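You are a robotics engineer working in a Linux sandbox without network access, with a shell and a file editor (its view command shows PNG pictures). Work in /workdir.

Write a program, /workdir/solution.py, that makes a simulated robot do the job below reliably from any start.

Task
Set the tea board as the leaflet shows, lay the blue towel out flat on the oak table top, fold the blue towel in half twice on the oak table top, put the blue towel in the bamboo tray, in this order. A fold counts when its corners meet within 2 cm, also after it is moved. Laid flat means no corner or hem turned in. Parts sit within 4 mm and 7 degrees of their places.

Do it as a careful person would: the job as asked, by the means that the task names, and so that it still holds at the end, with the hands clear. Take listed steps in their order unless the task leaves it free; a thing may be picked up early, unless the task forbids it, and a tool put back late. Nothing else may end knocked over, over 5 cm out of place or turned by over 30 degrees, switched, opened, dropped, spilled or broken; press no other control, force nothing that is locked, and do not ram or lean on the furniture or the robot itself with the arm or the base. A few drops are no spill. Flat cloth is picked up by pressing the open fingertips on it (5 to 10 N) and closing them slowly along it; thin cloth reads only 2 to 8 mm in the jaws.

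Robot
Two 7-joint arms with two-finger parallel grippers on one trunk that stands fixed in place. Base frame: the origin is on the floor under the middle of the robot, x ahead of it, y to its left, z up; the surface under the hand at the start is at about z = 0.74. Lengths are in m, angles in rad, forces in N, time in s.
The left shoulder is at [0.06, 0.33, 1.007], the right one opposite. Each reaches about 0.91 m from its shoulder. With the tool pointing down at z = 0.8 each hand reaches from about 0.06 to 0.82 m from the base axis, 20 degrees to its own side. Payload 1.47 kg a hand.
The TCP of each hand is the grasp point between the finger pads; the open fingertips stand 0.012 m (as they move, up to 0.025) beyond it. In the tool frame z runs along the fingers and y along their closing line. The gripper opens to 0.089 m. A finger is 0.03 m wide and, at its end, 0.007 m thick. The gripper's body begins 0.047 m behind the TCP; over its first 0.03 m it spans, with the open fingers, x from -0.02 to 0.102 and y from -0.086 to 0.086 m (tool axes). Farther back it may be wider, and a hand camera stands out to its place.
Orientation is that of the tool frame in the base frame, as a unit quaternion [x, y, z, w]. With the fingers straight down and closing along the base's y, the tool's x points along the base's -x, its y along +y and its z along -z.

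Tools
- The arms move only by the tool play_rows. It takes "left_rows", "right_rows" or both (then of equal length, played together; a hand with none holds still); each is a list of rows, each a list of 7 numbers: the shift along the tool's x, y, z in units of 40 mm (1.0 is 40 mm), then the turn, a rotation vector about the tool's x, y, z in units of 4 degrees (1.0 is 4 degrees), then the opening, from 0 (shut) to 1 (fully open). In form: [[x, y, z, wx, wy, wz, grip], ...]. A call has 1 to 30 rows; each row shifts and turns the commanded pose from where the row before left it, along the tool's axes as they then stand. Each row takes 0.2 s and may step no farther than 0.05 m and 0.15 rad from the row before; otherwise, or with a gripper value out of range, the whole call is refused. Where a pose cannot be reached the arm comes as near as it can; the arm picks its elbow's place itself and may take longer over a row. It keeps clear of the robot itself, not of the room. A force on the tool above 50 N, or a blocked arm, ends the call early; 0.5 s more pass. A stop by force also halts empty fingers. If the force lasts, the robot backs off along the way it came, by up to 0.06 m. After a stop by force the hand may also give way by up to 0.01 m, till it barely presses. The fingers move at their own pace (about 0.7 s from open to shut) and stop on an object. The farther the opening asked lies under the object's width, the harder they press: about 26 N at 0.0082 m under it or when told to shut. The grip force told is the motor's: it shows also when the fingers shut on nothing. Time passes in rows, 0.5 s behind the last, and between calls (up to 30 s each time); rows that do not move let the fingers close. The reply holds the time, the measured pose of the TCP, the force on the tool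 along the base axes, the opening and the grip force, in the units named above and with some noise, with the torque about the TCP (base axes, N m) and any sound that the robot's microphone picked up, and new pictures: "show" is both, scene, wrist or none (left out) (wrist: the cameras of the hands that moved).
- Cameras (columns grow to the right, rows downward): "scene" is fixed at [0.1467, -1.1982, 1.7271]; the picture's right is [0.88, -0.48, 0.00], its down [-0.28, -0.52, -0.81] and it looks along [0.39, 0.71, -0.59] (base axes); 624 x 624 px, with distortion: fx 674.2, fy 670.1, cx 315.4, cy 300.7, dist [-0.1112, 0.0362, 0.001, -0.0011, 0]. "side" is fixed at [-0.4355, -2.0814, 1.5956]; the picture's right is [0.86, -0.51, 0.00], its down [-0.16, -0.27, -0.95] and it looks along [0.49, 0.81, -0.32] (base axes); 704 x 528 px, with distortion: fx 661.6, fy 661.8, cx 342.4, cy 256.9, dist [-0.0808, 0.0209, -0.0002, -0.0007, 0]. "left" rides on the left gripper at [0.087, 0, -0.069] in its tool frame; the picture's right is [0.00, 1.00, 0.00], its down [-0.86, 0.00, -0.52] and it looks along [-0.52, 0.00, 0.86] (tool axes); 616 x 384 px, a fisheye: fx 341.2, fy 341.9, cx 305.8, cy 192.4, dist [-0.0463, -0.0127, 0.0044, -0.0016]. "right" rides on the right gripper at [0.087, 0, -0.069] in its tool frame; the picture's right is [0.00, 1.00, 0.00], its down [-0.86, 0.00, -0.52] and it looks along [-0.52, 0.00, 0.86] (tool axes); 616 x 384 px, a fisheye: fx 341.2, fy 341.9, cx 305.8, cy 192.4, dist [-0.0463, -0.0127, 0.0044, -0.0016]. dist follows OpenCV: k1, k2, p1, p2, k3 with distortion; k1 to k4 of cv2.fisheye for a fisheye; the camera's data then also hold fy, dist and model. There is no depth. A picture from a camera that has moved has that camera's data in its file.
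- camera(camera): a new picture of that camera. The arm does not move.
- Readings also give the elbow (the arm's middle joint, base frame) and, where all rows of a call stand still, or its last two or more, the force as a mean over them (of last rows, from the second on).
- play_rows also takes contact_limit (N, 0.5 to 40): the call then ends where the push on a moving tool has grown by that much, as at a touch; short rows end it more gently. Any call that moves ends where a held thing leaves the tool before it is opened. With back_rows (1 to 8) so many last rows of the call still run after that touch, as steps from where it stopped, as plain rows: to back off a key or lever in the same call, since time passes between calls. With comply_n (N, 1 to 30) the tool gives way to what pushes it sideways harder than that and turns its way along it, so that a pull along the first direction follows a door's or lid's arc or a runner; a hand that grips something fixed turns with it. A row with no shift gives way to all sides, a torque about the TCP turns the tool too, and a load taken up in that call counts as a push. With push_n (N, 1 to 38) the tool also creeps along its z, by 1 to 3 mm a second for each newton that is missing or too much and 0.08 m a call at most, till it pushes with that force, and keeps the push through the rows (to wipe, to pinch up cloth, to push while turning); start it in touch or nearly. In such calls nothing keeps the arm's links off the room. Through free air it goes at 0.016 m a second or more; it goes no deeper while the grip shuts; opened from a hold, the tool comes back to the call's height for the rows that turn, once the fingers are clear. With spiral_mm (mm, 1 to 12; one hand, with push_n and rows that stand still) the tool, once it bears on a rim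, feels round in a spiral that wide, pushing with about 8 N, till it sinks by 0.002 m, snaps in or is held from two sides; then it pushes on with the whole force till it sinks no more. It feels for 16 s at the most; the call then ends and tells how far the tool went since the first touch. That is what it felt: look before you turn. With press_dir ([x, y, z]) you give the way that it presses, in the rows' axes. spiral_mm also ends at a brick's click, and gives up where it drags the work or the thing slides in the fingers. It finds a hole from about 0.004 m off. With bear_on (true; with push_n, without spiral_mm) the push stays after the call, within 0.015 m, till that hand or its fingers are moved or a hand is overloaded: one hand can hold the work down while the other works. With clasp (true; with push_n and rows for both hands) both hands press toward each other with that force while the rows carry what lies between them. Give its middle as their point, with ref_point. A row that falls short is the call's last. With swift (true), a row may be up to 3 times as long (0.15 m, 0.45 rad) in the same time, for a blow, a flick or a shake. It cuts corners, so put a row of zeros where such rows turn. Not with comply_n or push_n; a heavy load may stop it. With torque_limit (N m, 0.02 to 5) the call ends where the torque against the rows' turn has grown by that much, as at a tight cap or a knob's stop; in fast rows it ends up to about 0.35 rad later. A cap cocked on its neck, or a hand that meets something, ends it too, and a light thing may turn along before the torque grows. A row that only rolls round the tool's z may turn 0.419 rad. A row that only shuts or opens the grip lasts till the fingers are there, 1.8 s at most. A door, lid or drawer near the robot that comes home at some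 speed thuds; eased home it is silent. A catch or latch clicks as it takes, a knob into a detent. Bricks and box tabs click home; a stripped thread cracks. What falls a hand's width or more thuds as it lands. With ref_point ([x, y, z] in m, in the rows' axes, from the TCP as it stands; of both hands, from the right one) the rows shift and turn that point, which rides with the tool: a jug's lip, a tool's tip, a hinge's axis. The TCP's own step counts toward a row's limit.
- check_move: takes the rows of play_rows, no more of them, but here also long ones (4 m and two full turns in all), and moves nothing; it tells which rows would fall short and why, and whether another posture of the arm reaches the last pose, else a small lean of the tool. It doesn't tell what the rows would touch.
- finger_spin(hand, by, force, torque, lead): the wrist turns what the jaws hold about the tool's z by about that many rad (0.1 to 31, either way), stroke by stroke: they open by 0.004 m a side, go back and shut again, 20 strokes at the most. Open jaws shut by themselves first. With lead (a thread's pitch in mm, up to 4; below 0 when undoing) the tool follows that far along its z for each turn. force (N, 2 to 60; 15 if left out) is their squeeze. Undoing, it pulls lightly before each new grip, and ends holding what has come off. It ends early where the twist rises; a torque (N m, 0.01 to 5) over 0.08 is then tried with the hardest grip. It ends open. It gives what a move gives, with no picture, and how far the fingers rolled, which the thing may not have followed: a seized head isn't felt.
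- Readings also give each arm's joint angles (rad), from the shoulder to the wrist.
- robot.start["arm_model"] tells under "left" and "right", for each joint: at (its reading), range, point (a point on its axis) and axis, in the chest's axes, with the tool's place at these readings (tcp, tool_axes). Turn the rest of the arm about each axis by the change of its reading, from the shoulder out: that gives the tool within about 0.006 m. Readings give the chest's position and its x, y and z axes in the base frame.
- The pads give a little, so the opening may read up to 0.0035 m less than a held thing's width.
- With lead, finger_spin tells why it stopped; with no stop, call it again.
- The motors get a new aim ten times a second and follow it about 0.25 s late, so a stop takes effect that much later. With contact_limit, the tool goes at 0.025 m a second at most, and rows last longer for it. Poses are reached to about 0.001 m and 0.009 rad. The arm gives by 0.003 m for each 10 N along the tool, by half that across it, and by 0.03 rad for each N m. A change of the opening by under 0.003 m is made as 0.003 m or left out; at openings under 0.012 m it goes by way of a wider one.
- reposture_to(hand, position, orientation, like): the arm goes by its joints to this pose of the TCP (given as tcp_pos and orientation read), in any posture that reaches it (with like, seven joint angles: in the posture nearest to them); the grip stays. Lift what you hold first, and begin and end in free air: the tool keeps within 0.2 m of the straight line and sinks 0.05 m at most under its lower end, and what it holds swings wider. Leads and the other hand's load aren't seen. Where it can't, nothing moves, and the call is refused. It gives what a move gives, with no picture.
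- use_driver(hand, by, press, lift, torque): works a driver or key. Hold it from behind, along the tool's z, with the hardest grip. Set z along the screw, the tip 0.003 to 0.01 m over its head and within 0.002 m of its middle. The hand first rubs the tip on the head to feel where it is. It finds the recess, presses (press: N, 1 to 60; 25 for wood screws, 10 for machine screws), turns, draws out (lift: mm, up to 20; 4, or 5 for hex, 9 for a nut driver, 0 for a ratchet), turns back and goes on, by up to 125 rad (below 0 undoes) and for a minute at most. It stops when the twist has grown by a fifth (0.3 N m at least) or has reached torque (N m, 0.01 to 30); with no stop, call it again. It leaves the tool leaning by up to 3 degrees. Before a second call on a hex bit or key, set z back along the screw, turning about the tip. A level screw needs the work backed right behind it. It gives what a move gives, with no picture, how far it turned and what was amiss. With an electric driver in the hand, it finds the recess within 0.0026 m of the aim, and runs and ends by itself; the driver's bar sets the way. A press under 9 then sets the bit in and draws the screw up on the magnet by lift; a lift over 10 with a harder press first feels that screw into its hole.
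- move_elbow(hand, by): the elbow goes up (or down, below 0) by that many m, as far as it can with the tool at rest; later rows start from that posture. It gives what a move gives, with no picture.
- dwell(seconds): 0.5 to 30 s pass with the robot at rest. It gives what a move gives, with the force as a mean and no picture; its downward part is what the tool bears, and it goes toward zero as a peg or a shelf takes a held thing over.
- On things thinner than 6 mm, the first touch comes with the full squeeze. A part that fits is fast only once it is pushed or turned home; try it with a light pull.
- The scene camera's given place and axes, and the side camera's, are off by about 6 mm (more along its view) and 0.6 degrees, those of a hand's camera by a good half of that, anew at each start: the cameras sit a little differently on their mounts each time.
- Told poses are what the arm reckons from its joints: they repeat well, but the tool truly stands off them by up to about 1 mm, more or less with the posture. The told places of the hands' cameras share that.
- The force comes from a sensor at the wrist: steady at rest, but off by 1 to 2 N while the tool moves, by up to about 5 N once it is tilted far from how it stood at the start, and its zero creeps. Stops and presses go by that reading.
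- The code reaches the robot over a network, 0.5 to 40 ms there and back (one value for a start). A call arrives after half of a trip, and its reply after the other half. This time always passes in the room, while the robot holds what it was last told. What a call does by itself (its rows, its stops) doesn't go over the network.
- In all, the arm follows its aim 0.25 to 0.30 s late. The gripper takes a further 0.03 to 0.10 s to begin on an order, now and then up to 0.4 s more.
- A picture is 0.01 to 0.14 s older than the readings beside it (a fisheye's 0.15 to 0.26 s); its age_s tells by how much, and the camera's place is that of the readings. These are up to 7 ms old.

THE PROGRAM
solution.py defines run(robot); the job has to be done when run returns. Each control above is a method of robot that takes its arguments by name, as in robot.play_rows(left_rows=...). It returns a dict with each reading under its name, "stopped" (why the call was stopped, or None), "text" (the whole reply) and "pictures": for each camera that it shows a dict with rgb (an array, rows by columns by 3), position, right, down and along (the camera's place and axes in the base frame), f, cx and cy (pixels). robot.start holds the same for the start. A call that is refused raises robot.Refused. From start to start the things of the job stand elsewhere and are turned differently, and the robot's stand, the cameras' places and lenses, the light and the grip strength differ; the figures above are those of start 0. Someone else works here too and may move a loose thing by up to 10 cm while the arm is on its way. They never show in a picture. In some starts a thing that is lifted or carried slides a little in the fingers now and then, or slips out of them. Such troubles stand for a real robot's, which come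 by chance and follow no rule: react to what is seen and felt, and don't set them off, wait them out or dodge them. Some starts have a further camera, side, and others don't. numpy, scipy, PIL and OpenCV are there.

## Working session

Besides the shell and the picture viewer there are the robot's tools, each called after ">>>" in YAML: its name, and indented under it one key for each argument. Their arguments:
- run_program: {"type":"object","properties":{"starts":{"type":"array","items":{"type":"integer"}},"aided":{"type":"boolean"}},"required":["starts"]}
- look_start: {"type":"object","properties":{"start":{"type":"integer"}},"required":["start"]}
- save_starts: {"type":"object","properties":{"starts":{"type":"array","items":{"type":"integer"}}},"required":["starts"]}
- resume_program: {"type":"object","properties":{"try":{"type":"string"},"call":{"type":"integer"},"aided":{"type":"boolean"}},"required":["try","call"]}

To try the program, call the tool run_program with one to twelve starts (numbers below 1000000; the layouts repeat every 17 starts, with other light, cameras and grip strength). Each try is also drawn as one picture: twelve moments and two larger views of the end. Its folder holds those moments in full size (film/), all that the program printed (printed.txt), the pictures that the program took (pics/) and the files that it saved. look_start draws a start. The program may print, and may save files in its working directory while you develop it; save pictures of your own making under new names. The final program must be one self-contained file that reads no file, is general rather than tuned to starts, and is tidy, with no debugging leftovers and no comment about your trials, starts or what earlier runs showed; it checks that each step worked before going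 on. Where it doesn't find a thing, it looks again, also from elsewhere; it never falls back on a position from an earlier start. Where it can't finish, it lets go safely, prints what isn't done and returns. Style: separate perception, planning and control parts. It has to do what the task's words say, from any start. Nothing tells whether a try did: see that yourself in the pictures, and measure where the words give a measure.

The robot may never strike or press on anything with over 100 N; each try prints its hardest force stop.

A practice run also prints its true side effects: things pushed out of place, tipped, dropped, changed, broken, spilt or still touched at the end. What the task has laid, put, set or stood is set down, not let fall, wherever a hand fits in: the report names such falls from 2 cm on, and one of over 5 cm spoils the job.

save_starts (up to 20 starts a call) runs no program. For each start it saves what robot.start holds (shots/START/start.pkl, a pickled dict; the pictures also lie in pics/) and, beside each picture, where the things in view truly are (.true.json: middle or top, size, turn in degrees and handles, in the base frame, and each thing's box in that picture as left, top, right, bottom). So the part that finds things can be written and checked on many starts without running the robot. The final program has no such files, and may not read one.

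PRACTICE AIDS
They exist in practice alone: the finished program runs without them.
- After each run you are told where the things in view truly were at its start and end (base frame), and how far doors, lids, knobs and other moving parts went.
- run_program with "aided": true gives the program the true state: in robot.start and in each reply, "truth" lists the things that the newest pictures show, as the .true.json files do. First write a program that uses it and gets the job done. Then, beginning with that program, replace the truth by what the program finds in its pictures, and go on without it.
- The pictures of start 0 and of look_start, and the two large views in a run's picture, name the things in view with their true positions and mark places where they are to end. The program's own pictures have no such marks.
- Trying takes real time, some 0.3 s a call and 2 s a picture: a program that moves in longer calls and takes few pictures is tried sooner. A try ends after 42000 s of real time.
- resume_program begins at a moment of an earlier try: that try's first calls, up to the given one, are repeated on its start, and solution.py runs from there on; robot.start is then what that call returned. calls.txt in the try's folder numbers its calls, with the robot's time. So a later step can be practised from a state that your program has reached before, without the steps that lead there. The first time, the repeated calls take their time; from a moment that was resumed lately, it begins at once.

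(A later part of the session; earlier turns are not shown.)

```bash
cd /workdir; cat parts/80_towel.py
```

```text
# ---------------------------------------------------------------- the job: the towel

class Towel:
    """Spreads the towel, folds it twice and lays it in the tray. The right hand does the looking."""

    LOOKOUTS = ((0.42, 0.16), (0.4, -0.2), (0.3, 0.2), (0.55, 0.1), (0.45, -0.45))
    PATIENCE = 70           # how often the towel is taken up before it is folded as it lies
    STROKES = 2

    def __init__(self, station, tea):
        self.station, self.arms, self.tea, self.z = station, station.arms, tea, station.z
        self.hands = ClothHands(station)
        self.cloth = self.tray = self.around = None
        self.place = tea.towel[:, :2].mean(0) if len(tea.towel) else np.array(self.LOOKOUTS[0])
        self.barred = []            # hands and the places that they have failed to get to
        self.spine = 0.0            # the way that the first fold faces
        self.open_side = 0.0        # and the way that the towel's own corners lie in the folded towel
        self.wall = self.stower = self.stow_yaw = None
        self.takes = self.misses = 0

    def run(self):
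        self.look()
        while True:
            self.spread()
            if self.fold_once() and self.fold_again() and self.stow():
                return
            if self.takes >= self.PATIENCE:
                raise Unfinished("the towel is not folded in the tray")
            self.loosen()

    def leeway(self, least):
        """What the checks let pass; it doubles over the last third of the patience."""
        return least * np.interp(self.takes / self.PATIENCE, (0.67, 1.0), (1.0, 2.0))

    # -- looking

    def view_of(self, place):
        """A picture from high over a place, with the left hand out of it."""
        out = place - SHOULDER["right"][:2]
        slope = 1.6 * max(0.0, norm(out) - 0.72)
        pose = looking_at(at(place - 0.07 * unit(out), self.z), 0.45, angle_of(out) - math.pi, 0.6 + slope)
        aside = np.array([0.36, np.clip(place[1] + 0.36, 0.45, 0.65), self.z + 0.28])
        self.station.travel({"right": pose, "left": Pose(aside, allowed_yaw("left", aside, self.arms.pose("left").yaw))},
                            {"right": MAX_OPENING}, rest=2, ceiling=0.15)
        view = self.station.view("right")
        self.station.table.add(view, self.z)
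        return view

    def find_tray(self):
        for place in ([] if self.tray is None else [self.tray.middle]) + [np.array(place) for place in self.LOOKOUTS]:
            found = find_tray(self.view_of(place), self.z)
            if found:
                self.tray = found
                return
        raise Unfinished("the tray was not found")

    def look(self, height=0.0):
        """Finds the towel, whose edges are at some height; the tray and the free room are brought up to date as well."""
        lookouts = iter(self.LOOKOUTS)
        for _ in range(len(self.LOOKOUTS) + 3):
            view = self.view_of(self.place)
            cloth = Cloth(view, self.z + height, self.place)
            moved, self.place = norm(cloth.middle - self.place), cloth.middle
            if cloth.whole or (cloth.found and moved < 0.02):
                break
            if not cloth.found:
                self.place = np.array(next(lookouts, self.LOOKOUTS[0]))
        if not cloth.found:
            raise Unfinished("the towel was not found")
        if self.tray is None or fit_tray(view, self.tray, self.z).quality < 0.6:
            self.tray = find_tray(view, self.z) or self.tray
        if self.tray is None:
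            self.find_tray()
        self.station.table.add_under(cloth.grid[cloth.mask][::5])
        self.tea.towel = np.zeros((0, 3))
        self.cloth = cloth
        self.around = Surroundings(self.station.table, self.tea.board, self.tray, self.tea.clutter(), self.z, self.barred)

    def still_there(self, grasp):
        """Whether the hands, over their holds, see the towel where it was."""
        radius, leeway = (0.14 if self.cloth.frame else 0.06), (0.008 if self.cloth.is_open() else 0.018)
        return all(self.cloth.moved(self.station.view(hand), hold.point, radius, self.z) < leeway
                   for hand, hold in grasp.holds.items())

    # -- handling

    def take(self, grasp):
        """Pinches the towel; if that fails, looks at it again."""
        self.takes += 1
        if not self.hands.approach(grasp):
            self.barred += [(hand, hold.point) for hand, hold in grasp.holds.items()]
        elif self.still_there(grasp):
            if self.hands.pinch(grasp):
                self.misses, self.barred = 0, []
                return True
            self.hands.let_go()
        self.misses += 1
        self.look()
        return False

    def hang_and_lay(self, grasp, lay, speed):
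        """Lays the held towel down, still holding it. True if it went as planned."""
        hands = self.hands
        if not hands.hang(lay, grasp.turn, speed):
            return False
        if len(hands.hands) == 2:
            hands.stretch(SIDE - 0.02)
        return hands.holding() == hands.hands and hands.lay_down(lay, speed)

    def put_down(self, lay):
        """Lets go of the towel, after bringing it down on the table if it is not there yet."""
        hands = self.hands
        if len(hands.holding()) == 1 < len(hands.hands):
            hands.hands = hands.holding()
            empty = OTHER[hands.hands[0]]
            self.station.travel({empty: self.station.home(empty, hands.ASIDE)})
            if hands.middle()[2] > self.z + 0.2:
                lay = plan_tip_lay(self.around, hands.hands[0]) or lay
                hands.lay_down(lay, 0.2)
        hands.set_down(lay.middle)
        self.place = lay.middle
        hands.let_go(lay.way)

    def lay_anew(self, *planners):
        """Hangs the towel up and lays it down as the first planner that finds a way says."""
        depth = 0.036 + 0.012 * (self.misses % 3)
        plan = next(filter(None, (planner(self.cloth, self.around, self.hands.yaws(), depth) for planner in planners)), None)
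        if plan is None:
            raise Unfinished("the towel lies where it cannot be taken")
        grasp, lay = plan
        if not self.take(grasp):
            return False
        self.place = lay.middle
        if not (self.hang_and_lay(grasp, lay, speed=0.2) and self.hands.tip_over(lay.way)):
            self.put_down(lay)
        self.look()
        return True

    def smooth(self, leeway):
        """Makes one stroke, as that may shift the towel; False if there is none to make."""
        for stroke in corner_strokes(self.cloth.frame, leeway):
            grasp = plan_stroke(stroke, self.around, self.hands.yaws())
            if grasp and self.hands.approach(grasp, shut=True):
                self.hands.smooth(grasp)
                self.look()
                return True
        return False

    # -- the steps

    def unfolding(self):
        """The planner for a towel in layers; each time it is asked for, it tries another side."""
        planner = partial(plan_unfold, self.open_side)
        self.open_side += 2.0
        return planner

    def spread(self):
        """Lays the towel anew until it lies open, then smooths it. Where that gets no further,
        it is hung from one tip."""
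        best, stalled, strokes = 0.0, 0.0, 0
        while not self.cloth.is_flat(self.leeway(0.0075)):
            cloth = self.cloth
            if cloth.is_open() and strokes < self.STROKES and self.smooth(self.leeway(0.0075)):
                strokes += 1
                continue
            if self.takes >= self.PATIENCE:
                raise Unfinished("the towel did not come flat")
            if not self.misses:
                stalled = 0.0 if cloth.area > best + 0.004 else stalled + np.interp(cloth.area / SIDE ** 2, (0.7, 0.9), (1.0, 0.25))
                best = max(best, cloth.area)
            planners = [plan_two_hand_spread, plan_one_hand_spread, self.unfolding()]
            if stalled >= 2 or self.misses >= 3:
                planners.insert(0, planners[1 if cloth.area > 0.55 * SIDE ** 2 or self.takes % 2 else 2])
                best, stalled = 0.0, 0.0
            if self.lay_anew(*planners):
                strokes = 0

    def loosen(self):
        """Undoes a fold that is not good enough, or moves an open towel that could not be folded where it lay."""
        unfold = self.unfolding()
        for _ in range(3):
            if self.lay_anew(plan_two_hand_spread if self.cloth.is_open() else unfold, plan_one_hand_spread, unfold):
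                return

    def fold_once(self):
        for _ in range(3):
            plan = self.cloth.is_open() and plan_first_fold(self.cloth, self.around, self.hands.yaws())
            if plan and self.take(plan[0]):
                done = self.hang_and_lay(*plan, speed=0.11)
                self.put_down(plan[1])
                self.spine, self.open_side = plan[1].way, plan[1].way + math.pi
                self.look(0.002)
                return done and self.is_folded(SIDE, SIDE / 2, 0.01)
        return False

    def fold_again(self):
        """Makes the second fold on the table, and leaves it leaning against a wall of the tray."""
        for _ in range(3):
            plan = self.is_folded(SIDE, SIDE / 2, 0.014) and plan_second_fold(self.cloth, self.spine, self.around, self.hands.yaws(), self.tray)
            if plan and self.take(plan[2]):
                grasp, lay, _, self.wall = plan
                self.stower, = grasp.holds
                done = (self.hands.shift_grip(grasp) and self.hang_and_lay(grasp, lay, speed=0.11)
                        and self.hands.draw(self.wall, self.wall.way_onto(), [FOLD_LEAN] * 3))
                yaw = self.arms.pose(self.stower).yaw
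                self.put_down(lay)
                self.place, self.stow_yaw = self.wall.foot - SIDE / 4 * heading(self.wall.way), yaw
                self.open_side = angle_of(-heading(self.wall.way) - heading(self.spine + grasp.turn))
                self.look(0.004)
                return done and self.is_folded(SIDE / 2, SIDE / 2, 0.013)
        return False

    def stow(self):
        hands, wall, hand = self.hands, self.wall, self.stower
        over = wall.scoop_pose(wall.way_under()[0] + self.z * UP, self.stow_yaw, wall.SCOOP_OPENING)
        done = self.station.travel({hand: over, OTHER[hand]: self.station.home(OTHER[hand], hands.ASIDE)},
                                   {hand: wall.SCOOP_OPENING}, rest=1, ceiling=0.15)
        if done:
            self.station.view(hand)
            done = hands.scoop(hand, wall) and hands.draw(wall, wall.way_in(), (0.7, 0.6, 0.5))
            hands.let_go(wall.way)
        self.place = self.tray.middle
        self.look(TRAY_FLOOR + 0.004)
        return done and self.is_folded(SIDE / 2, SIDE / 2, 0.009) and self.tray.beyond(self.cloth.outline).max() < 0

    def is_folded(self, length, width, leeway):
        return self.cloth.misfit(length, width) < self.leeway(leeway)
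```

```bash
cd /workdir; cat parts/44_cloth_plan.py
```

```text
# ---------------------------------------------------------------- planning: handling the towel

TIP = finger_reach(0.0)
NEAREST = 0.22              # that a hand on the table should come to its shoulder


@dataclass
class Hold:
    """Where the open fingertips land: to either side of a point, along a way. With a tilt the
    hand leans, so that the finger behind bears too when it lands beside the cloth."""
    point: np.ndarray
    way: float
    opening: float
    tilt: float = 0.0

    def pose(self, yaw, z):
        pose = Pose(at(self.point, z), yaw, self.tilt * heading(self.way))
        return pose.shifted(-finger_reach(self.opening) * pose.axes[:, 2])


def edge_hold(point, inward, depth):
    """One finger lands on the table beside the outline, the other at some depth within it."""
    return Hold(point + (depth - 0.012) / 2 * heading(inward), inward, depth + 0.012, 0.03)


@dataclass
class Lay:
    """A place for cloth of some length, and the way along which the hands drag it there.
    At the end they lean by lean, with the fingers pointing back along the cloth. At first they
    lean by slant, so that one end of the lower hem touches down before the other."""
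    length: float
    held: float             # of the length, in and beyond the jaws
    lean: float
    onward: float = 0.0     # how far the hands go on along the table afterward
    middle: np.ndarray = field(default_factory=lambda: np.zeros(2))
    way: float = 0.0
    slant: np.ndarray = field(default_factory=lambda: np.zeros(2))
    merit: float = 0.0

    SLIDE = 0.075
    LEANS = (0.0, 0.0, 0.0, 0.2, 0.7, 1.0)
    SLANTS = (1.0, 1.0, 1.0, 1.0, 0.5, 0.0)

    def track(self):
        """The way of the fingertips, or of the point between them, with heights over the table.
        It sinks slowly while the lower hem touches down, so that this trails and isn't tucked under."""
        free, last = self.length - self.held, self.length / 2 - self.held
        first = last - free - self.SLIDE
        stops = ((first, free + 0.028), (first + 0.028, free), (first + 0.078, free - 0.012), (first + 0.133, free - 0.032),
                 (last - 0.025, 0.05), (last, 0.014))
        return np.array([at(self.middle + ahead * heading(self.way), height + 0.03 * share * norm(self.slant))
                         for (ahead, height), share in zip(stops, self.SLANTS)])

    def leans(self):
        return [slant * self.slant - share * self.lean * heading(self.way) for share, slant in zip(self.LEANS, self.SLANTS)]

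    def across(self):
        """From the right hand to the left one."""
        side = left_of(heading(self.way))
        return side if side[1] > 0 else -side

    def ends(self, hand, hands, z):
        """Where one of the hands has its fingertips at first, and at the very last."""
        aside = self.across() * math.copysign(SIDE / 2 - 0.03, SHOULDER[hand][1]) * (len(hands) == 2)
        return self.track()[[0, -1]] + at([aside, aside + self.onward * heading(self.way)], z)


@dataclass
class Grasp:
    """Holds for one hand or both, the yaws to take them at, and how far the hands turn afterward."""
    holds: dict
    yaws: dict
    turn: float
    merit: float


class Surroundings:
    """The bare table that the towel may lie on, the things that the hands must keep clear of,
    and the places that a hand has failed to get to."""

    def __init__(self, table, board, tray, clutter, z, barred):
        self.z, self.barred = z, barred
        rim, outs = tray.rim(41)
        self.clutter = np.vstack([clutter] + [at(rim + side * 0.003 * outs, z + TRAY_RIM) for side in (-1, 1)])
        self.inland = table.inland()
        on_board = np.all(abs(turned(MAP_GRID - board.middle[:2], -board.yaw)) < BOARD_SIZE / 2, -1)
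        free = table.surface() & (self.inland > 0.005) & ~on_board & (tray.beyond(MAP_GRID) > 0.003)
        self.room = (ndimage.distance_transform_edt(free) - ndimage.distance_transform_edt(~free) - 0.5) * MAP_STEP

    def room_at(self, points):
        """How far points are from anything but bare table."""
        return self.room[map_cells(points)]

    def inland_at(self, points):
        return self.inland[map_cells(points)]

    def is_barred(self, hand, point):
        return any(hand == other and norm(point - place) < 0.02 for other, place in self.barred)


def fingertips_at(hand, place, yaw, lean=(0.0, 0.0)):
    """The pose with the shut fingertips at a place, leaning outward if the arm needs that."""
    outward = unit(place[:2] - SHOULDER[hand][:2])
    for angle in np.arange(0.0, 1.2, 0.05):
        pose = Pose(place, yaw, np.asarray(lean) + outward * angle)
        pose = pose.shifted(-TIP * pose.axes[:, 2])
        if arm_stretch(hand, pose) < EASY_STRETCH + 0.03 * (place[2] < 0.8):
            break
    return pose


def hand_points(pose, opening):
    """Points all over a hand, as clutter for the other one."""
    shares = np.array(list(itertools.product((0, 0.5, 1), (0, 1), (0, 0.5, 1))))
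    local = np.vstack([low + shares * (high - low) for low, high in hand_boxes(opening)])
    return pose.p + np.vstack([local, local * [1, -1, 1]]) @ pose.axes.T


def arms_apart(places):
    """How far the right arm stays to the right of the left hand, and the left arm to the left of the right one."""
    gaps = []
    for hand, side in (("right", 1), ("left", -1)):
        arm, other = places[hand] - SHOULDER[hand][:2], places[OTHER[hand]] - SHOULDER[hand][:2]
        beyond = other @ unit(arm) > norm(arm)
        gaps.append(norm(other - arm) if beyond else side * other @ left_of(unit(arm)))
    return min(gaps)


def plan_lay(around, hands, lay, width, ways):
    """The lay at its best place and along the best of the ways; or None. With no width, the cloth
    hangs from a tip. It stays over the table all the while, in case it slips."""
    half, along = lay.length / 2, np.linspace(0, 1, 7)[:, None]
    edge = np.array([[half, 0], [half, width / 2], [-half, width / 2], [-half, 0]] if width else
                    [[half, 0], [half, 0.03], [-0.3 * half, 0.11], [-half, 0.02]])
    shape = np.vstack([a + along * (b - a) for a, b in zip(edge, edge[1:])])
    shape = np.vstack([shape, shape * [1, -1], shape * [1, 0]])
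    slid = shape[shape[:, 0] < -0.9 * half] - [Lay.SLIDE, 0.0]
    middles = MAP_GRID[::2][around.room[::2] > 0.07]

    def merits(way):
        hung = middles[:, None] + turned(slid, way)
        room = np.hstack([around.room_at(middles[:, None] + turned(shape, way)), around.room_at(hung) + 0.03])
        merit = (-10 * np.mean(np.maximum(0.05 - room, 0) ** 2, 1) / 0.05 - 4 * np.maximum(0.008 - room.min(1), 0)
                 - np.maximum(0.05 - around.inland_at(hung).min(1), 0) - 0.02 * abs(math.sin(way)) * (len(hands) == 2))
        for hand in SHOULDER:
            merit -= 0.5 * (np.linalg.norm(middles - SHOULDER[hand][:2], axis=1) - 0.62).clip(0)
        for hand in hands:
            ends = replace(lay, way=way).ends(hand, hands, 0.0)
            for place, limit, swing in zip(ends, (0.66 - 0.5 * (lay.length - SIDE), 0.67), (0.0, 0.2 * lay.lean)):
                reach = np.linalg.norm(middles + place[:2] + swing * heading(way) - SHOULDER[hand][:2], axis=1)
                merit -= np.maximum(reach - limit, NEAREST + swing - reach).clip(0) + 0.02 * reach / len(hands)
        return merit

    def hands_fit(placed):
        return all(max(hand_room(fingertips_at(hand, placed.ends(hand, hands, around.z)[1], placed.way + side, placed.leans()[-1]),
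                                 0.04, around.clutter) for side in (-math.pi / 2, math.pi / 2)) > 0.009 for hand in hands)

    table = np.array([merits(way) for way in ways])
    ranked = zip(*np.unravel_index(np.argsort(-table, axis=None)[:3000:6], table.shape))
    return next(filter(hands_fit, (replace(lay, middle=middles[j], way=ways[i], merit=table[i, j]) for i, j in ranked)), None)


def plan_grasp(holds, around, yaws_now, turn=0.0, lay=None):
    """The best yaws for holds, such that the hands still fit when they have turned by turn and
    stand at the end of the lay. The merit is the least room; None if there is none."""
    def options(hand):
        hold, found = holds[hand], []
        for yaw in wrap(hold.way + math.pi / 2, math.pi) + math.pi * np.arange(-3, 4):
            first = last = hold.pose(yaw, around.z)
            if lay:
                last = fingertips_at(hand, lay.ends(hand, holds, around.z)[1], yaw + turn, lay.leans()[-1])
            if wrist_allows(hand, first) and wrist_allows(hand, last) and not around.is_barred(hand, hold.point):
                room = min(3 * hand_room(first, hold.opening, around.clutter) - 0.009,
                           3 * hand_room(last, 0.04, around.clutter) - 0.009,
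                           FULL_STRETCH - arm_stretch(hand, first), norm(hold.point - SHOULDER[hand][:2]) - NEAREST + 0.02)
                found.append((first, last, room))
        return found

    best = None
    for choice in itertools.product(*map(options, holds)):
        room = min(0.03, *(room for _, _, room in choice))
        if len(choice) == 2:
            opening = max(hold.opening for hold in holds.values())
            room = min(room, *(hand_room(choice[0][k], opening, hand_points(choice[1][k], opening)) - 0.012 for k in (0, 1)))
        yaws = {hand: first.yaw for hand, (first, _, _) in zip(holds, choice)}
        merit = room - 0.0005 * sum(abs(yaws[hand] - yaws_now[hand]) for hand in holds)
        if room > 0 and (best is None or merit > best.merit):
            best = Grasp(holds, yaws, turn, merit)
    return best


# ---------------------------------------------------------------- planning: spreading the towel

INSETS = [(0.022, 1.0), (0.036, 0.7), (0.052, 0.4)]


def spread_lay(length):
    return Lay(length, 0.028, 0.0, onward=0.024)


def hold_at(cloth, index, depth):
    return edge_hold(cloth.outline[index], angle_of(cloth.inward[index]), depth)


def corner_holds(cloth, corner, side, depth):
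    """Holds on one side of a corner (0 is the counterclockwise one), each with its worth."""
    inward = angle_of(corner.sides[side]) + (math.pi / 2, -math.pi / 2)[side]
    for inset, worth in INSETS:
        distances = np.linalg.norm(cloth.outline - corner.point - (inset + 0.4 * corner.missing) * corner.sides[side], axis=1)
        index = np.argmin(distances)
        if inset < 0.03 or (distances[index] < 0.005 and cloth.inward[index] @ heading(inward) > 0.92):
            yield edge_hold(cloth.outline[index], inward, depth), worth


def hold_pairs(cloth, depth):
    """Pairs of holds as (worth, hold, hold, whether both are at corners). Hung from the two ends
    of a hem the towel comes flat; from a corner and another place it shows that corner's neighbour."""
    def is_direct(first, last):
        way = cloth.stretch(first, last)
        return len(way) * cloth.PACE < 1.15 * norm(cloth.outline[way[0]] - cloth.outline[way[-1]]) + 0.02

    straight = np.exp(-(ndimage.maximum_filter1d(abs(cloth.bends(7)), 11, mode="wrap") / 0.7) ** 2)
    for a, b in itertools.permutations(cloth.corners, 2):
        apart, direct = norm(a.point - b.point), is_direct(a.index, b.index)
        if 0.14 < apart < SIDE + 0.02:
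            worth = a.chance * b.chance * (1.0 if direct else 0.55) * min(1.0, 0.2 + 3 * apart)
            for (first, x), (second, y) in itertools.product(corner_holds(cloth, a, 0, depth), corner_holds(cloth, b, 1, depth)):
                yield worth * x * y, first, second, direct and apart > SIDE - 0.04
    for corner, side in itertools.product(cloth.corners, (0, 1)):
        for index in range(0, len(cloth.outline), 6):
            ends = (corner.index, index) if side == 0 else (index, corner.index)
            way, apart = cloth.stretch(*ends), norm(cloth.outline[index] - corner.point)
            if 0.14 < apart < SIDE and len(way) < 0.55 * len(cloth.outline):
                on_hem = cloth.hem[way].mean() * cloth.hem[index] * is_direct(*ends)
                worth = (corner.chance * straight[index] * (0.08 + 0.14 * cloth.level[index] + 1.5 * apart * on_hem)
                         * min(1.0, 0.3 / (len(way) * cloth.PACE)))
                for first, x in corner_holds(cloth, corner, side, depth):
                    yield worth * x, first, hold_at(cloth, index, depth), False


def plan_two_hand_spread(cloth, around, yaws_now, depth):
    """A grasp and a lay that drags the cloth after the hands without turning it over; or None."""
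    lays, best, best_worth = {}, None, 0.015
    for worth, a, b, whole_hem in sorted(hold_pairs(cloth, depth), key=lambda pair: -pair[0])[:150]:
        for right, left in ((a, b), (b, a)):
            across = left.point - right.point
            if worth <= best_worth or unit(across)[1] < -0.35 or arms_apart({"left": left.point, "right": right.point}) < 0.115:
                continue
            way = 0.0 if (cloth.middle - right.point) @ left_of(across) > 0 else math.pi
            if (way, whole_hem) not in lays:
                lays[way, whole_hem] = plan_lay(around, list(SHOULDER), spread_lay(SIDE if whole_hem else SIDE + 0.04), SIDE,
                                                way + np.radians(np.arange(-20, 21, 5)))
            lay = lays[way, whole_hem]
            if lay is None:
                continue
            turn = wrap(angle_of(lay.across()) - angle_of(across))
            grasp = plan_grasp({"right": right, "left": left}, around, yaws_now, turn, lay)
            merit = grasp and worth * (0.85 + 5 * grasp.merit) * (1 - 0.1 * abs(turn)) * math.exp(2 * lay.merit)
            if grasp and merit > best_worth:
                best, best_worth = (grasp, lay), merit
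    return best


def plan_turn(hand, hold, facing, lay, around, yaws_now):
    """A grasp for one hand, which then turns what faces one way into the way of the lay; or None."""
    turn = wrap(lay.way - facing)
    grasps = [plan_grasp({hand: hold}, around, yaws_now, choice, lay) for choice in (turn, turn - math.copysign(2 * math.pi, turn))]
    return max(filter(None, grasps), key=lambda grasp: grasp.merit - 0.003 * abs(grasp.turn), default=None)


def best_plan(plans):
    return max((plan for plan in plans if plan[0]), default=None,
               key=lambda plan: plan[0].merit + plan[1].merit - 0.004 * abs(plan[0].turn))


def plan_tip_lay(around, hand):
    return plan_lay(around, [hand], spread_lay(1.3 * SIDE), 0.0, np.radians(np.arange(0, 360, 15)))


def plan_hanging(holds, around, yaws_now, middle):
    """A grasp for one hand at the worthiest hold that it can take, and a lay; or None."""
    lays = {hand: plan_tip_lay(around, hand) for hand in SHOULDER}
    for _, hold in sorted(holds, key=lambda entry: -entry[0]):
        plan = best_plan((plan_turn(hand, hold, angle_of(hold.point - middle), lay, around, yaws_now), lay)
                         for hand, lay in lays.items() if lay)
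        if plan:
            return plan
    return None


def plan_one_hand_spread(cloth, around, yaws_now, depth):
    """Like plan_two_hand_spread, for one hand: hung from one tip, all of the cloth comes loose."""
    holds = [(worth * (0.2 + corner.chance + max(0.0, corner.sides[0] @ corner.sides[1])), hold)
             for corner in cloth.corners for side in (0, 1) for hold, worth in corner_holds(cloth, corner, side, depth)]
    holds += [(0.1 * cloth.level[index], hold_at(cloth, index, depth)) for index in range(0, len(cloth.outline), 12)]
    return plan_hanging(holds, around, yaws_now, cloth.middle)


def plan_unfold(open_side, cloth, around, yaws_now, opening):
    """The same for a towel that lies in layers, which are thought to be loose toward open_side.
    A small pinch on top of them takes only the uppermost."""
    holds = [(unit(corner.point - cloth.middle) @ heading(open_side),
              Hold(corner.point + 0.042 * unit(corner.sides.sum(0)), angle_of(side), opening))
             for corner in cloth.corners for side in corner.sides]
    holds += [(-1.0, Hold(cloth.middle + 0.01 * way, angle_of(way), opening)) for way in spokes(6)]
    return plan_hanging(holds, around, yaws_now, cloth.middle)


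def corner_strokes(frame, leeway):
    """Strokes out along the diagonal at the corners that look short."""
    inwards = [unit(frame.corners.mean(0) - corner) for corner in frame.corners]
    return [Hold(corner + 0.048 * inward, angle_of(inward), 0.08)
            for corner, inward, gap in zip(frame.corners, inwards, frame.gaps) if gap > leeway]


def plan_stroke(stroke, around, yaws_now):
    grasps = [plan_grasp({hand: stroke}, around, yaws_now) for hand in SHOULDER]
    return max(filter(None, grasps), default=None,
               key=lambda grasp: grasp.merit - 0.05 * norm(stroke.point - SHOULDER[next(iter(grasp.holds))][:2]))


# ---------------------------------------------------------------- planning: folding and stowing
# The towel is folded by pinching up its middle line: the halves hang side by side and are laid down together.

FOLD_LEAN = 0.6
SECOND = [0.075]


def plan_first_fold(cloth, around, yaws_now):
    """A grasp on both ends of a middle line of the flat towel, and a lay; or None."""
    lay = plan_lay(around, list(SHOULDER), Lay(SIDE / 2, 0.028, FOLD_LEAN), SIDE, np.radians(np.arange(-20, 21, 5)))
    plans = []
    for edge in (0, 1) if lay else ():
        lines = [cloth.frame.between(edge, share) for share in (0.085, 0.915)]
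        right, left = sorted((Hold(cloth.halfway(a, b), angle_of(b - a), 0.044) for a, b in lines),
                             key=lambda hold: hold.point[1])
        if arms_apart({"left": left.point, "right": right.point}) > 0.13:
            turn = wrap(angle_of(lay.across()) - angle_of(left.point - right.point))
            plans.append((plan_grasp({"right": right, "left": left}, around, yaws_now, turn, lay), lay))
    return best_plan(plans)


@dataclass
class Wall:
    """A side of the tray: the middle of its outer foot, and the way from there into the tray.
    The folded towel's spine is rested on it, so that a finger gets under all four layers."""
    foot: np.ndarray
    way: float

    SHORT = 0.05            # how far before the wall the fold is laid flat
    HELD = 0.021            # how much of the spine is in the jaws
    SCOOP_LEAN, SCOOP_OPENING = 0.7, 0.06

    def places(self, *stops):
        """Places by how far they are past the wall and over the table."""
        return np.array([at(self.foot + past * heading(self.way), height) for past, height in stops])

    def lean(self, angle):
        return -angle * heading(self.way)

    def lay(self, slant=np.zeros(2)):
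        middle = self.foot - (self.SHORT + SIDE / 4) * heading(self.way)
        return Lay(SIDE / 2, self.HELD, FOLD_LEAN, middle=middle, way=self.way, slant=slant)

    def way_onto(self):
        """The fingertips' way from the end of the lay onto the rim."""
        return self.places((-0.03, TRAY_RIM + 0.014), (0.0, TRAY_RIM + 0.014), (0.005, TRAY_RIM + 0.008))

    def way_in(self):
        """The fingertips' way from the rim to where the towel lies in the middle of the tray."""
        end = TRAY_HALF + 0.005 + SIDE / 4 - self.HELD
        return self.places((0.02, 0.05), (end - 0.025, 0.05), (end, TRAY_FLOOR + 0.016))

    def scoop_pose(self, tip, yaw, opening):
        """The leaning hand with the inner edge of its lower fingertip at a place."""
        pose = Pose(tip, yaw, self.lean(self.SCOOP_LEAN))
        across = at(-heading(self.way) * math.cos(self.SCOOP_LEAN), math.sin(self.SCOOP_LEAN))
        return pose.shifted(opening / 2 * across - finger_reach(opening) * pose.axes[:, 2])

    def way_under(self):
        """The lower fingertip's way down into the tray, under the spine and up with it."""
        return self.places((0.065, 0.07), (0.052, 0.022), (0.05, 0.013), (0.022, 0.013), (0.012, 0.02), (0.005, 0.029))


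def tray_walls(tray):
    return [Wall(tray.middle - (TRAY_HALF + 0.0025) * heading(way), way) for way in tray.yaw + np.arange(4) * math.pi / 2]


def wall_merit(wall, hand, around):
    """Zero if there is room to lay the towel before a wall, and the arm reaches all the way."""
    lay = wall.lay()
    shape = turned(plane_grid((-SIDE / 4 - 0.03, -SIDE / 4), (SIDE / 4, SIDE / 4 + 0.001), SIDE / 12).reshape(-1, 2), wall.way)
    room = min(around.room_at(lay.middle + shape).min() - 0.008, around.room_at(lay.track()[1]) + 0.02,
               around.inland_at(lay.track()[0]) - 0.03)
    reaches = [norm(place[:2] + swing * heading(wall.way) - SHOULDER[hand][:2])
               for place, swing in ((lay.track()[0], 0.0), (wall.foot, 0.16), (wall.way_in()[-1], 0.13))]
    return 4 * min(room, 0.0) + min(0.0, 0.68 - max(reaches)) + min(0.0, min(reaches) - 0.27)


def plan_second_fold(cloth, spine, around, yaws_now, tray):
    """Two grasps for one hand across the middle of the once folded towel, a lay and the wall that
    it leads to; or None. The first fold is the edge that faces the way spine. There both layers
    must rise together, so the first grasp raises a ridge from there, and the second one takes it."""
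    frame = cloth.frame
    edge = (frame.facing(spine) + 3) % 4
    lines = [frame.between(edge, 1 - inset / frame.sides[edge]) for inset in (0.018, SECOND[0])]
    ridge, hold = (Hold(cloth.halfway(a, b), angle_of(b - a), opening) for (a, b), opening in zip(lines, (0.072, 0.05)))
    plans = []
    for wall, hand, side in itertools.product(tray_walls(tray), SHOULDER, (0.0, math.pi)):
        merit = wall_merit(wall, hand, around)
        grasp = merit > -0.15 and plan_turn(hand, hold, hold.way + side, wall.lay(), around, yaws_now)
        first = grasp and plan_grasp({hand: ridge}, around, grasp.yaws)
        if first:
            lay = wall.lay(0.2 * turned(unit(hold.point - ridge.point), grasp.turn))
            plans.append((grasp, replace(lay, merit=merit + first.merit), first, wall))
    return best_plan(plans)
```

```bash
cd /workdir; cat parts/00_head.py parts/10_geometry.py parts/20_view.py parts/26_cloth_sight.py
```

```text
"""Set the tea board, then spread the towel, fold it twice and put it in the tray.

The file has four parts: geometry, perception (pictures -> places), planning
(places -> poses) and control (poses -> motion), followed by the job itself.
Lengths are in metres, angles in radians, places in the robot's base frame.
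"""
import itertools
import math
from dataclasses import dataclass, field, replace
from functools import partial

import cv2
import numpy as np
from scipy import ndimage, optimize
from scipy.spatial.transform import Rotation


# ---------------------------------------------------------------- geometry

TOOL_DOWN = np.diag([-1.0, 1.0, -1.0])
CAMERA_IN_TOOL = np.array([0.087, 0.0, -0.069])
CAMERA_TILT = 0.543                 # between the hand camera's axis and the fingers
CAMERA_AXES = np.array([[0.0, 1.0, 0.0], [-math.cos(CAMERA_TILT), 0.0, -math.sin(CAMERA_TILT)],
                        [-math.sin(CAMERA_TILT), 0.0, math.cos(CAMERA_TILT)]])      # right, down, along
MAX_OPENING = 0.089
SHOULDER = {"left": np.array([0.06, 0.33, 1.007]), "right": np.array([0.06, -0.33, 1.007])}
OTHER = {"left": "right", "right": "left"}
UP = np.array([0.0, 0.0, 1.0])


def norm(v):
    return float(np.linalg.norm(v))


def unit(v):
    return np.asarray(v, float) / max(norm(v), 1e-9)


def heading(angle):
    return np.array([math.cos(angle), math.sin(angle)])


def angle_of(v):
    return math.atan2(v[1], v[0])


def left_of(v):
    return np.array([-v[1], v[0]])


def wrap(angle, period=2 * math.pi):
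    return (angle + period / 2) % period - period / 2


def turned(points, angle):
    c, s = math.cos(angle), math.sin(angle)
    return np.asarray(points, float) @ np.array([[c, s], [-s, c]])


def at(xy, z):
    """Points of the plane, lifted to the height z."""
    xy = np.asarray(xy, float)[..., :2]
    return np.concatenate([xy, np.broadcast_to(z, xy.shape[:-1])[..., None]], -1)


@dataclass
class Pose:
    """A tool pose. With no lean the fingers point down; yaw is not wrapped.

    At yaw 0 the jaws close along y and the camera is on the robot's side.
    lean is the way that the fingers swing out, its length the angle.
    """
    p: np.ndarray
    yaw: float
    lean: np.ndarray = field(default_factory=lambda: np.zeros(2))

    @property
    def axes(self):
        swing = Rotation.from_rotvec([self.lean[1], -self.lean[0], 0.0])
        return (swing * Rotation.from_euler("z", self.yaw)).as_matrix() @ TOOL_DOWN

    @staticmethod
    def from_axes(p, axes, yaw_near):
        lean = unit(axes[:2, 2]) * math.acos(np.clip(-axes[2, 2], -1, 1))
        twist = Pose(p, 0.0, lean).axes.T @ axes
        yaw = -math.atan2(twist[1, 0], twist[0, 0])
        return Pose(np.array(p, float), yaw_near + wrap(yaw - yaw_near), lean)

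    def toward(self, other, t):
        return Pose(self.p + t * (other.p - self.p), self.yaw + t * (other.yaw - self.yaw),
                    self.lean + t * (other.lean - self.lean))

    def at_height(self, z):
        return replace(self, p=at(self.p, z))

    def shifted(self, by):
        return replace(self, p=self.p + by)


def finger_reach(opening):
    """How far the fingertips stand beyond the TCP; they swing out as they close."""
    return float(np.interp(opening, [0.0, 0.03, 0.05, 0.07, MAX_OPENING], [0.025, 0.0248, 0.0228, 0.0185, 0.012]))


# ---------------------------------------------------------------- perception: pictures

class View:
    """One picture of a hand camera, with its lens model and colours relative to the oak."""

    def __init__(self, picture, pose, opening, mount):
        self.told_axes, self.told_place = CAMERA_AXES @ pose.axes.T, pose.p + pose.axes @ CAMERA_IN_TOOL
        self.focal = np.array([picture["f"], picture.get("fy", picture["f"])])
        self.middle = np.array([picture["cx"], picture["cy"]])
        self.lens = np.array(picture["dist"], float)
        self.remount(mount)
        self.rgb = np.asarray(picture["rgb"], np.float32)
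        self.clear = self._clear_of_fingers(opening)
        logs = np.log(cv2.GaussianBlur(self.rgb, (0, 0), 0.6) + 6)
        tones = np.dstack([logs[..., 1], logs[..., 0] - logs[..., 1], logs[..., 1] - logs[..., 2]])
        self.tones = (tones - self._oak_tone(tones)).astype(np.float32)

    def remount(self, mount):
        """Corrects the told place by a shift and a turn along the camera's own axes."""
        self.place = self.told_place + mount[:3] @ self.told_axes
        self.axes = Rotation.from_rotvec(mount[3:]).as_matrix() @ self.told_axes

    def project(self, points):
        return self._through_lens((np.asarray(points, float) - self.place) @ self.axes.T)

    def sample(self, points, image=None):
        """The tones (lightness, red over green, green over blue) at points, and which are in view."""
        pixels = self.project(points).astype(np.float32)
        shape = pixels.shape[:-1]
        grid = pixels.reshape(-1, shape[-1] if shape else 1, 2)
        image = self.tones if image is None else image
        values = cv2.remap(image, grid, None, cv2.INTER_LINEAR, borderMode=cv2.BORDER_REPLICATE)
        seen = cv2.remap(self.clear, grid, None, cv2.INTER_NEAREST)
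        return values.reshape(shape + image.shape[2:]), seen.reshape(shape) > 0

    def slide_to(self, points, z):
        """Moves points along their lines of sight to the height z."""
        rays = np.asarray(points, float) - self.place
        return self.place + rays * ((z - self.place[2]) / rays[..., 2])[..., None]

    def _through_lens(self, q):
        r = np.maximum(np.hypot(q[..., 0], q[..., 1]), 1e-9)
        angle = np.minimum(np.arctan2(r, q[..., 2]), 1.4)
        bent = angle * np.polyval([*self.lens[3::-1], 1.0], angle * angle)
        return q[..., :2] * (bent / r)[..., None] * self.focal + self.middle

    def _clear_of_fingers(self, opening):
        height, width = self.rgb.shape[:2]
        clear = np.zeros((height, width), np.uint8)
        clear[2:-2, 2:-2] = 1
        rows, columns = np.mgrid[:height, :width]
        clear[np.hypot(columns - self.middle[0], rows - self.middle[1]) > 335] = 0
        tip = finger_reach(opening)
        for side in (-1, 1):
            for thick, low, high in ((0.009, tip + 0.002, tip - 0.03), (0.013, tip - 0.012, tip - 0.04),
                                     (0.03, tip - 0.032, tip - 0.07)):
                corners = np.array(list(itertools.product(
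                    (-0.017, 0.018), side * (opening / 2 + np.array([-0.002, thick])), (low, high))))
                pixels = self._through_lens((corners - CAMERA_IN_TOOL) @ CAMERA_AXES.T)
                cv2.fillConvexPoly(clear, cv2.convexHull(np.round(pixels).astype(np.int32)), 0)
        return clear

    def _oak_tone(self, tones):
        """The commonest strongly yellow-brown tone of the picture."""
        usable = tones[self.clear > 0][::7]
        warm = usable[(usable[:, 1] + usable[:, 2] > 0.3) & (usable[:, 2] > 0.5 * usable[:, 1])
                      & (usable[:, 1] > 0)]
        warm = warm if len(warm) > 100 else usable
        warm = warm[warm[:, 0] >= np.percentile(warm[:, 0], 30)]
        return np.median(warm[warm[:, 2] >= np.percentile(warm[:, 2], 30)], axis=0)



# ---------------------------------------------------------------- perception: the towel

SIDE = 0.295
CHECK = SIDE / 6            # from one stripe to the next


@dataclass
class Corner:
    """Where two straight stretches of the outline meet; sides are their ways from there."""
    index: int
    point: np.ndarray
    sides: np.ndarray
    missing: float          # how far the cloth stays short of the point
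    chance: float           # that it is one of the towel's own four


@dataclass
class Frame:
    """The four straight edges of a spread or folded towel. Corners go counterclockwise; gaps tell
    how far the cloth stays short of each, and ragged how far the outline strays from the edges."""
    corners: np.ndarray
    gaps: np.ndarray
    ragged: float

    @property
    def sides(self):
        return np.linalg.norm(np.roll(self.corners, -1, 0) - self.corners, axis=1)

    def facing(self, way):
        """The edge that faces a way best; an edge has the number of its first corner."""
        edges = np.roll(self.corners, -1, 0) - self.corners
        return int(np.argmax(edges @ left_of(heading(way)) / self.sides))

    def between(self, edge, share):
        """The ends of a line from an edge to the opposite one, at a share of that edge's length."""
        a, b, c, d = np.roll(self.corners, -edge, 0)
        return a + share * (b - a), d + share * (c - d)


class Cloth:
    """The towel as one picture shows it, mapped onto the plane of the table."""

    STEP = 0.0015
    PACE = 0.002            # between the points of the outline

    def __init__(self, view, z, near):
        self.low = np.asarray(near[:2]) - 0.36
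        self.grid = plane_grid(self.low, self.low + 0.72, self.STEP)
        self.tones, self.seen = view.sample(at(self.grid, z + 0.002))
        blue = ndimage.binary_opening(self.seen & (self.tones[..., 2] < -0.6), np.ones((2, 2)))
        pale = self.seen & (self.tones[..., 2] < -0.25) & (ndimage.distance_transform_edt(~blue) * self.STEP < 0.012)
        self.mask = ndimage.binary_fill_holes(biggest_patch(ndimage.binary_opening(pale, np.ones((3, 3)))))
        self.area = self.mask.sum() * self.STEP ** 2
        self.found = self.area > 0.003
        self.whole = self.found and bool(self.seen[ndimage.binary_dilation(self.mask, np.ones((5, 5)))].all())
        self.middle = self.grid[self.mask].mean(0) if self.found else np.asarray(near[:2])
        if self.found:
            self.red = self.tones[..., 0] + self.tones[..., 1]
            inside = ndimage.distance_transform_edt(self.mask) * self.STEP > 0.0095
            self.slopes = [ndimage.gaussian_filter(self.red, 1.0, order=order) * inside for order in ((1, 0), (0, 1))]
            self.outline = self._outline()
            self.along = self._chords(-7, 7)
            self.inward = turned(self.along, math.pi / 2)
            self.hem, self.level = self._look_inward()
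            self.corners = self._corners()
            self.frame = self._frame()

    def at(self, image, points):
        cells = (np.asarray(points) - self.low) / self.STEP
        return ndimage.map_coordinates(image, np.moveaxis(cells, -1, 0), order=1, mode="nearest")

    def stretch(self, first, last):
        """The indices of the outline from first to last, counterclockwise."""
        return np.arange(first, first + (last - first) % len(self.outline) + 1) % len(self.outline)

    def bends(self, reach):
        """How far the outline turns to the left at each point, judged over reach points to either side."""
        before, after = self._chords(-reach, 0), self._chords(0, reach)
        return wrap(np.arctan2(after[:, 1], after[:, 0]) - np.arctan2(before[:, 1], before[:, 0]))

    def _chords(self, first, last):
        chords = np.roll(self.outline, -last, 0) - np.roll(self.outline, -first, 0)
        return chords / np.maximum(np.linalg.norm(chords, axis=1, keepdims=True), 1e-9)

    def _outline(self):
        """Evenly spaced points round the cloth, counterclockwise."""
        line = max(cv2.findContours(self.mask.astype(np.uint8), cv2.RETR_EXTERNAL, cv2.CHAIN_APPROX_NONE)[0], key=len)
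        line = ndimage.gaussian_filter1d(self.low + line[:, 0, ::-1] * self.STEP, 1.0, axis=0, mode="wrap")
        line = np.vstack([line, line[:1]])
        run = np.append(0, np.cumsum(np.linalg.norm(np.diff(line, axis=0), axis=1)))
        marks = np.arange(0, run[-1], self.PACE)
        return np.stack([np.interp(marks, run, line[:, k]) for k in (0, 1)], -1)

    def _look_inward(self):
        """How much each point of the outline looks like a hem, and how level the cloth lies there.

        The stripes meet a hem squarely and keep a check's width from it; at a fold they don't.
        Level cloth is of a deeper blue than sloping cloth.
        """
        points = self.outline[:, None] + np.linspace(0.011, 0.034, 9)[:, None] * self.inward[:, None]
        across = sum(self.at(slope, points) * self.inward[:, k:k + 1] for k, slope in enumerate(self.slopes))
        crossings = ndimage.uniform_filter1d((across ** 2).mean(1), 21, mode="wrap")
        depth = ndimage.minimum_filter(ndimage.uniform_filter(self.tones[..., 1] + self.tones[..., 2], 3), 5)
        deepest = np.percentile(depth[self.mask], 10)
        level = np.clip(1 - (self.at(depth, points) - deepest) / 0.35, 0, 1).mean(1)
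        return 1 / (1 + (crossings / 0.002) ** 2), ndimage.uniform_filter1d(level, 15, mode="wrap")

    def _corners(self):
        bends, count, corners = self.bends(16), len(self.outline), []
        for i in np.flatnonzero((bends == ndimage.maximum_filter1d(bends, 25, mode="wrap")) & (bends > 0.95)):
            arms = [self.outline[(i + sign * np.arange(6, 23)) % count] for sign in (1, -1)]
            sides = np.array([unit(arm[-5:].mean(0) - arm[:5].mean(0)) for arm in arms])
            angle = math.atan2(sides[1] @ left_of(sides[0]), sides[0] @ sides[1])
            if 0.4 < angle < 2.2:
                first, second = arms[0].mean(0), arms[1].mean(0)
                point = first + sides[0] * np.linalg.solve(sides.T, second - first)[0]
                missing = np.linalg.norm(self.outline - point, axis=1).min()
                corners.append(Corner(int(i), point, sides, missing, self._chance(point, sides, angle, missing)))
        return corners

    def _chance(self, point, sides, angle, missing):
        """The towel's own corners are square and sharp, stick far out, and are plain blue up to
        the first stripe."""
        patch = point + plane_grid((0, 0), (0.057, 0.057), 0.002) @ sides
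        red = self.at(self.red, patch)
        stripe = max(line[21:28].max() - line[6:17].max() for line in (red[:, 5:17].mean(1), red[5:17].mean(0)))
        pattern = np.hypot(*(self.at(slope, patch[5:16, 5:16]) for slope in self.slopes)).mean()
        out = norm(point - self.middle) / np.linalg.norm(self.outline - self.middle, axis=1).max()
        odds = (2.3 * stripe - 1.3 * math.log(pattern + 0.005) - 190 * missing - 2.1 * abs(angle - math.pi / 2)
                + 3.9 * out - 6.8)
        return 1 / (1 + math.exp(-odds))

    def _frame(self):
        """None, unless the cloth is roughly a rectangle."""
        box = cv2.boxPoints(cv2.minAreaRect((self.outline * 1000).astype(np.float32))).astype(float) / 1000
        box = box if (box[2] - box[1]) @ left_of(box[1] - box[0]) > 0 else box[::-1]
        if self.area < 0.8 * norm(box[1] - box[0]) * norm(box[2] - box[1]):
            return None
        normals, offsets = [], []
        for a, b in zip(box, np.roll(box, -1, 0)):
            inward = left_of(unit(b - a))
            on_edge = (abs((self.outline - (a + b) / 2) @ unit(b - a)) < 0.38 * norm(b - a)) & (self.inward @ inward > 0.6)
            if on_edge.sum() < 10:
                return None
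            line = cv2.fitLine(self.outline[on_edge].astype(np.float32), cv2.DIST_L1, 0, 1e-4, 1e-3).ravel().astype(float)
            normals.append(left_of(line[:2]) * np.sign(left_of(line[:2]) @ inward))
            offsets.append(normals[-1] @ line[2:])
        corners = np.array([np.linalg.solve([normals[i - 1], normals[i]], [offsets[i - 1], offsets[i]]) for i in range(4)])
        gaps = np.linalg.norm(self.outline[:, None] - corners, axis=-1).min(0)
        return Frame(corners, gaps, float(abs((self.outline @ np.transpose(normals) - offsets).min(1)).max()))

    def halfway(self, first, last):
        """The middle of the cloth itself between points on opposite hems. It lies at the edge
        of the middle stripe, on the side of the hem that has a stripe of its own."""
        way, middle = unit(last - first), (first + last) / 2
        band = np.linspace(-0.018, 0.018, 19)[:, None] * left_of(way)
        shifts = np.arange(-0.02, 0.0201, 0.0005)
        teeth = shifts[:, None] + CHECK * np.arange(-1, 2)
        stripes = np.median(self.at(self.red, middle + teeth[..., None, None] * way + band), -1).sum(1)
        stripe = shifts[np.argmax(ndimage.gaussian_filter1d(stripes, 5.0, mode="nearest"))]
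        blueness = self.tones[..., 0] - self.tones[..., 2]
        rim = np.arange(0.0, 0.0101, 0.001)[:, None, None] * way
        pale = [np.median(self.at(blueness, end + inward * rim + band), -1).max() for end, inward in ((first, 1), (last, -1))]
        return middle + (stripe + 0.003 * np.sign(pale[1] - pale[0])) * way

    def is_open(self):
        """Whether it lies in one layer, but for creases and curled corners."""
        return bool(self.whole and self.frame and self.area > 0.925 * SIDE ** 2 and self.frame.sides.min() > SIDE - 0.026
                    and self.frame.ragged < 0.017)

    def is_flat(self, leeway=0.0075):
        return (self.is_open() and self.area > 0.97 * SIDE ** 2 and self.frame.sides.min() > SIDE - 1.5 * leeway
                and max(self.frame.ragged, self.frame.gaps.max()) < leeway)

    def misfit(self, length, width):
        """How far it is from a rectangle of that size. A layer that is out of line adds to the size."""
        if not (self.whole and self.frame):
            return math.inf
        sides = self.frame.sides
        return max(self.frame.ragged / 2, min(abs(sides - np.roll([length, width] * 2, shift)).max() for shift in (0, 1)))

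    def moved(self, view, place, radius, z):
        """How far the outline round a place lies from where a closer view shows it."""
        near = np.linalg.norm(self.outline - place, axis=1) < radius
        offsets = np.arange(-0.02, 0.0201, 0.001)
        tones, seen = view.sample(at(self.outline[near, None] + offsets[:, None] * self.inward[near, None], z + 0.002))
        wrong = np.sum(((tones[..., 2] < -0.25) != (offsets > 0)) & seen, 1)[seen.mean(1) > 0.7] * 0.001
        return float(np.percentile(wrong, 65)) if len(wrong) else 0.0
```

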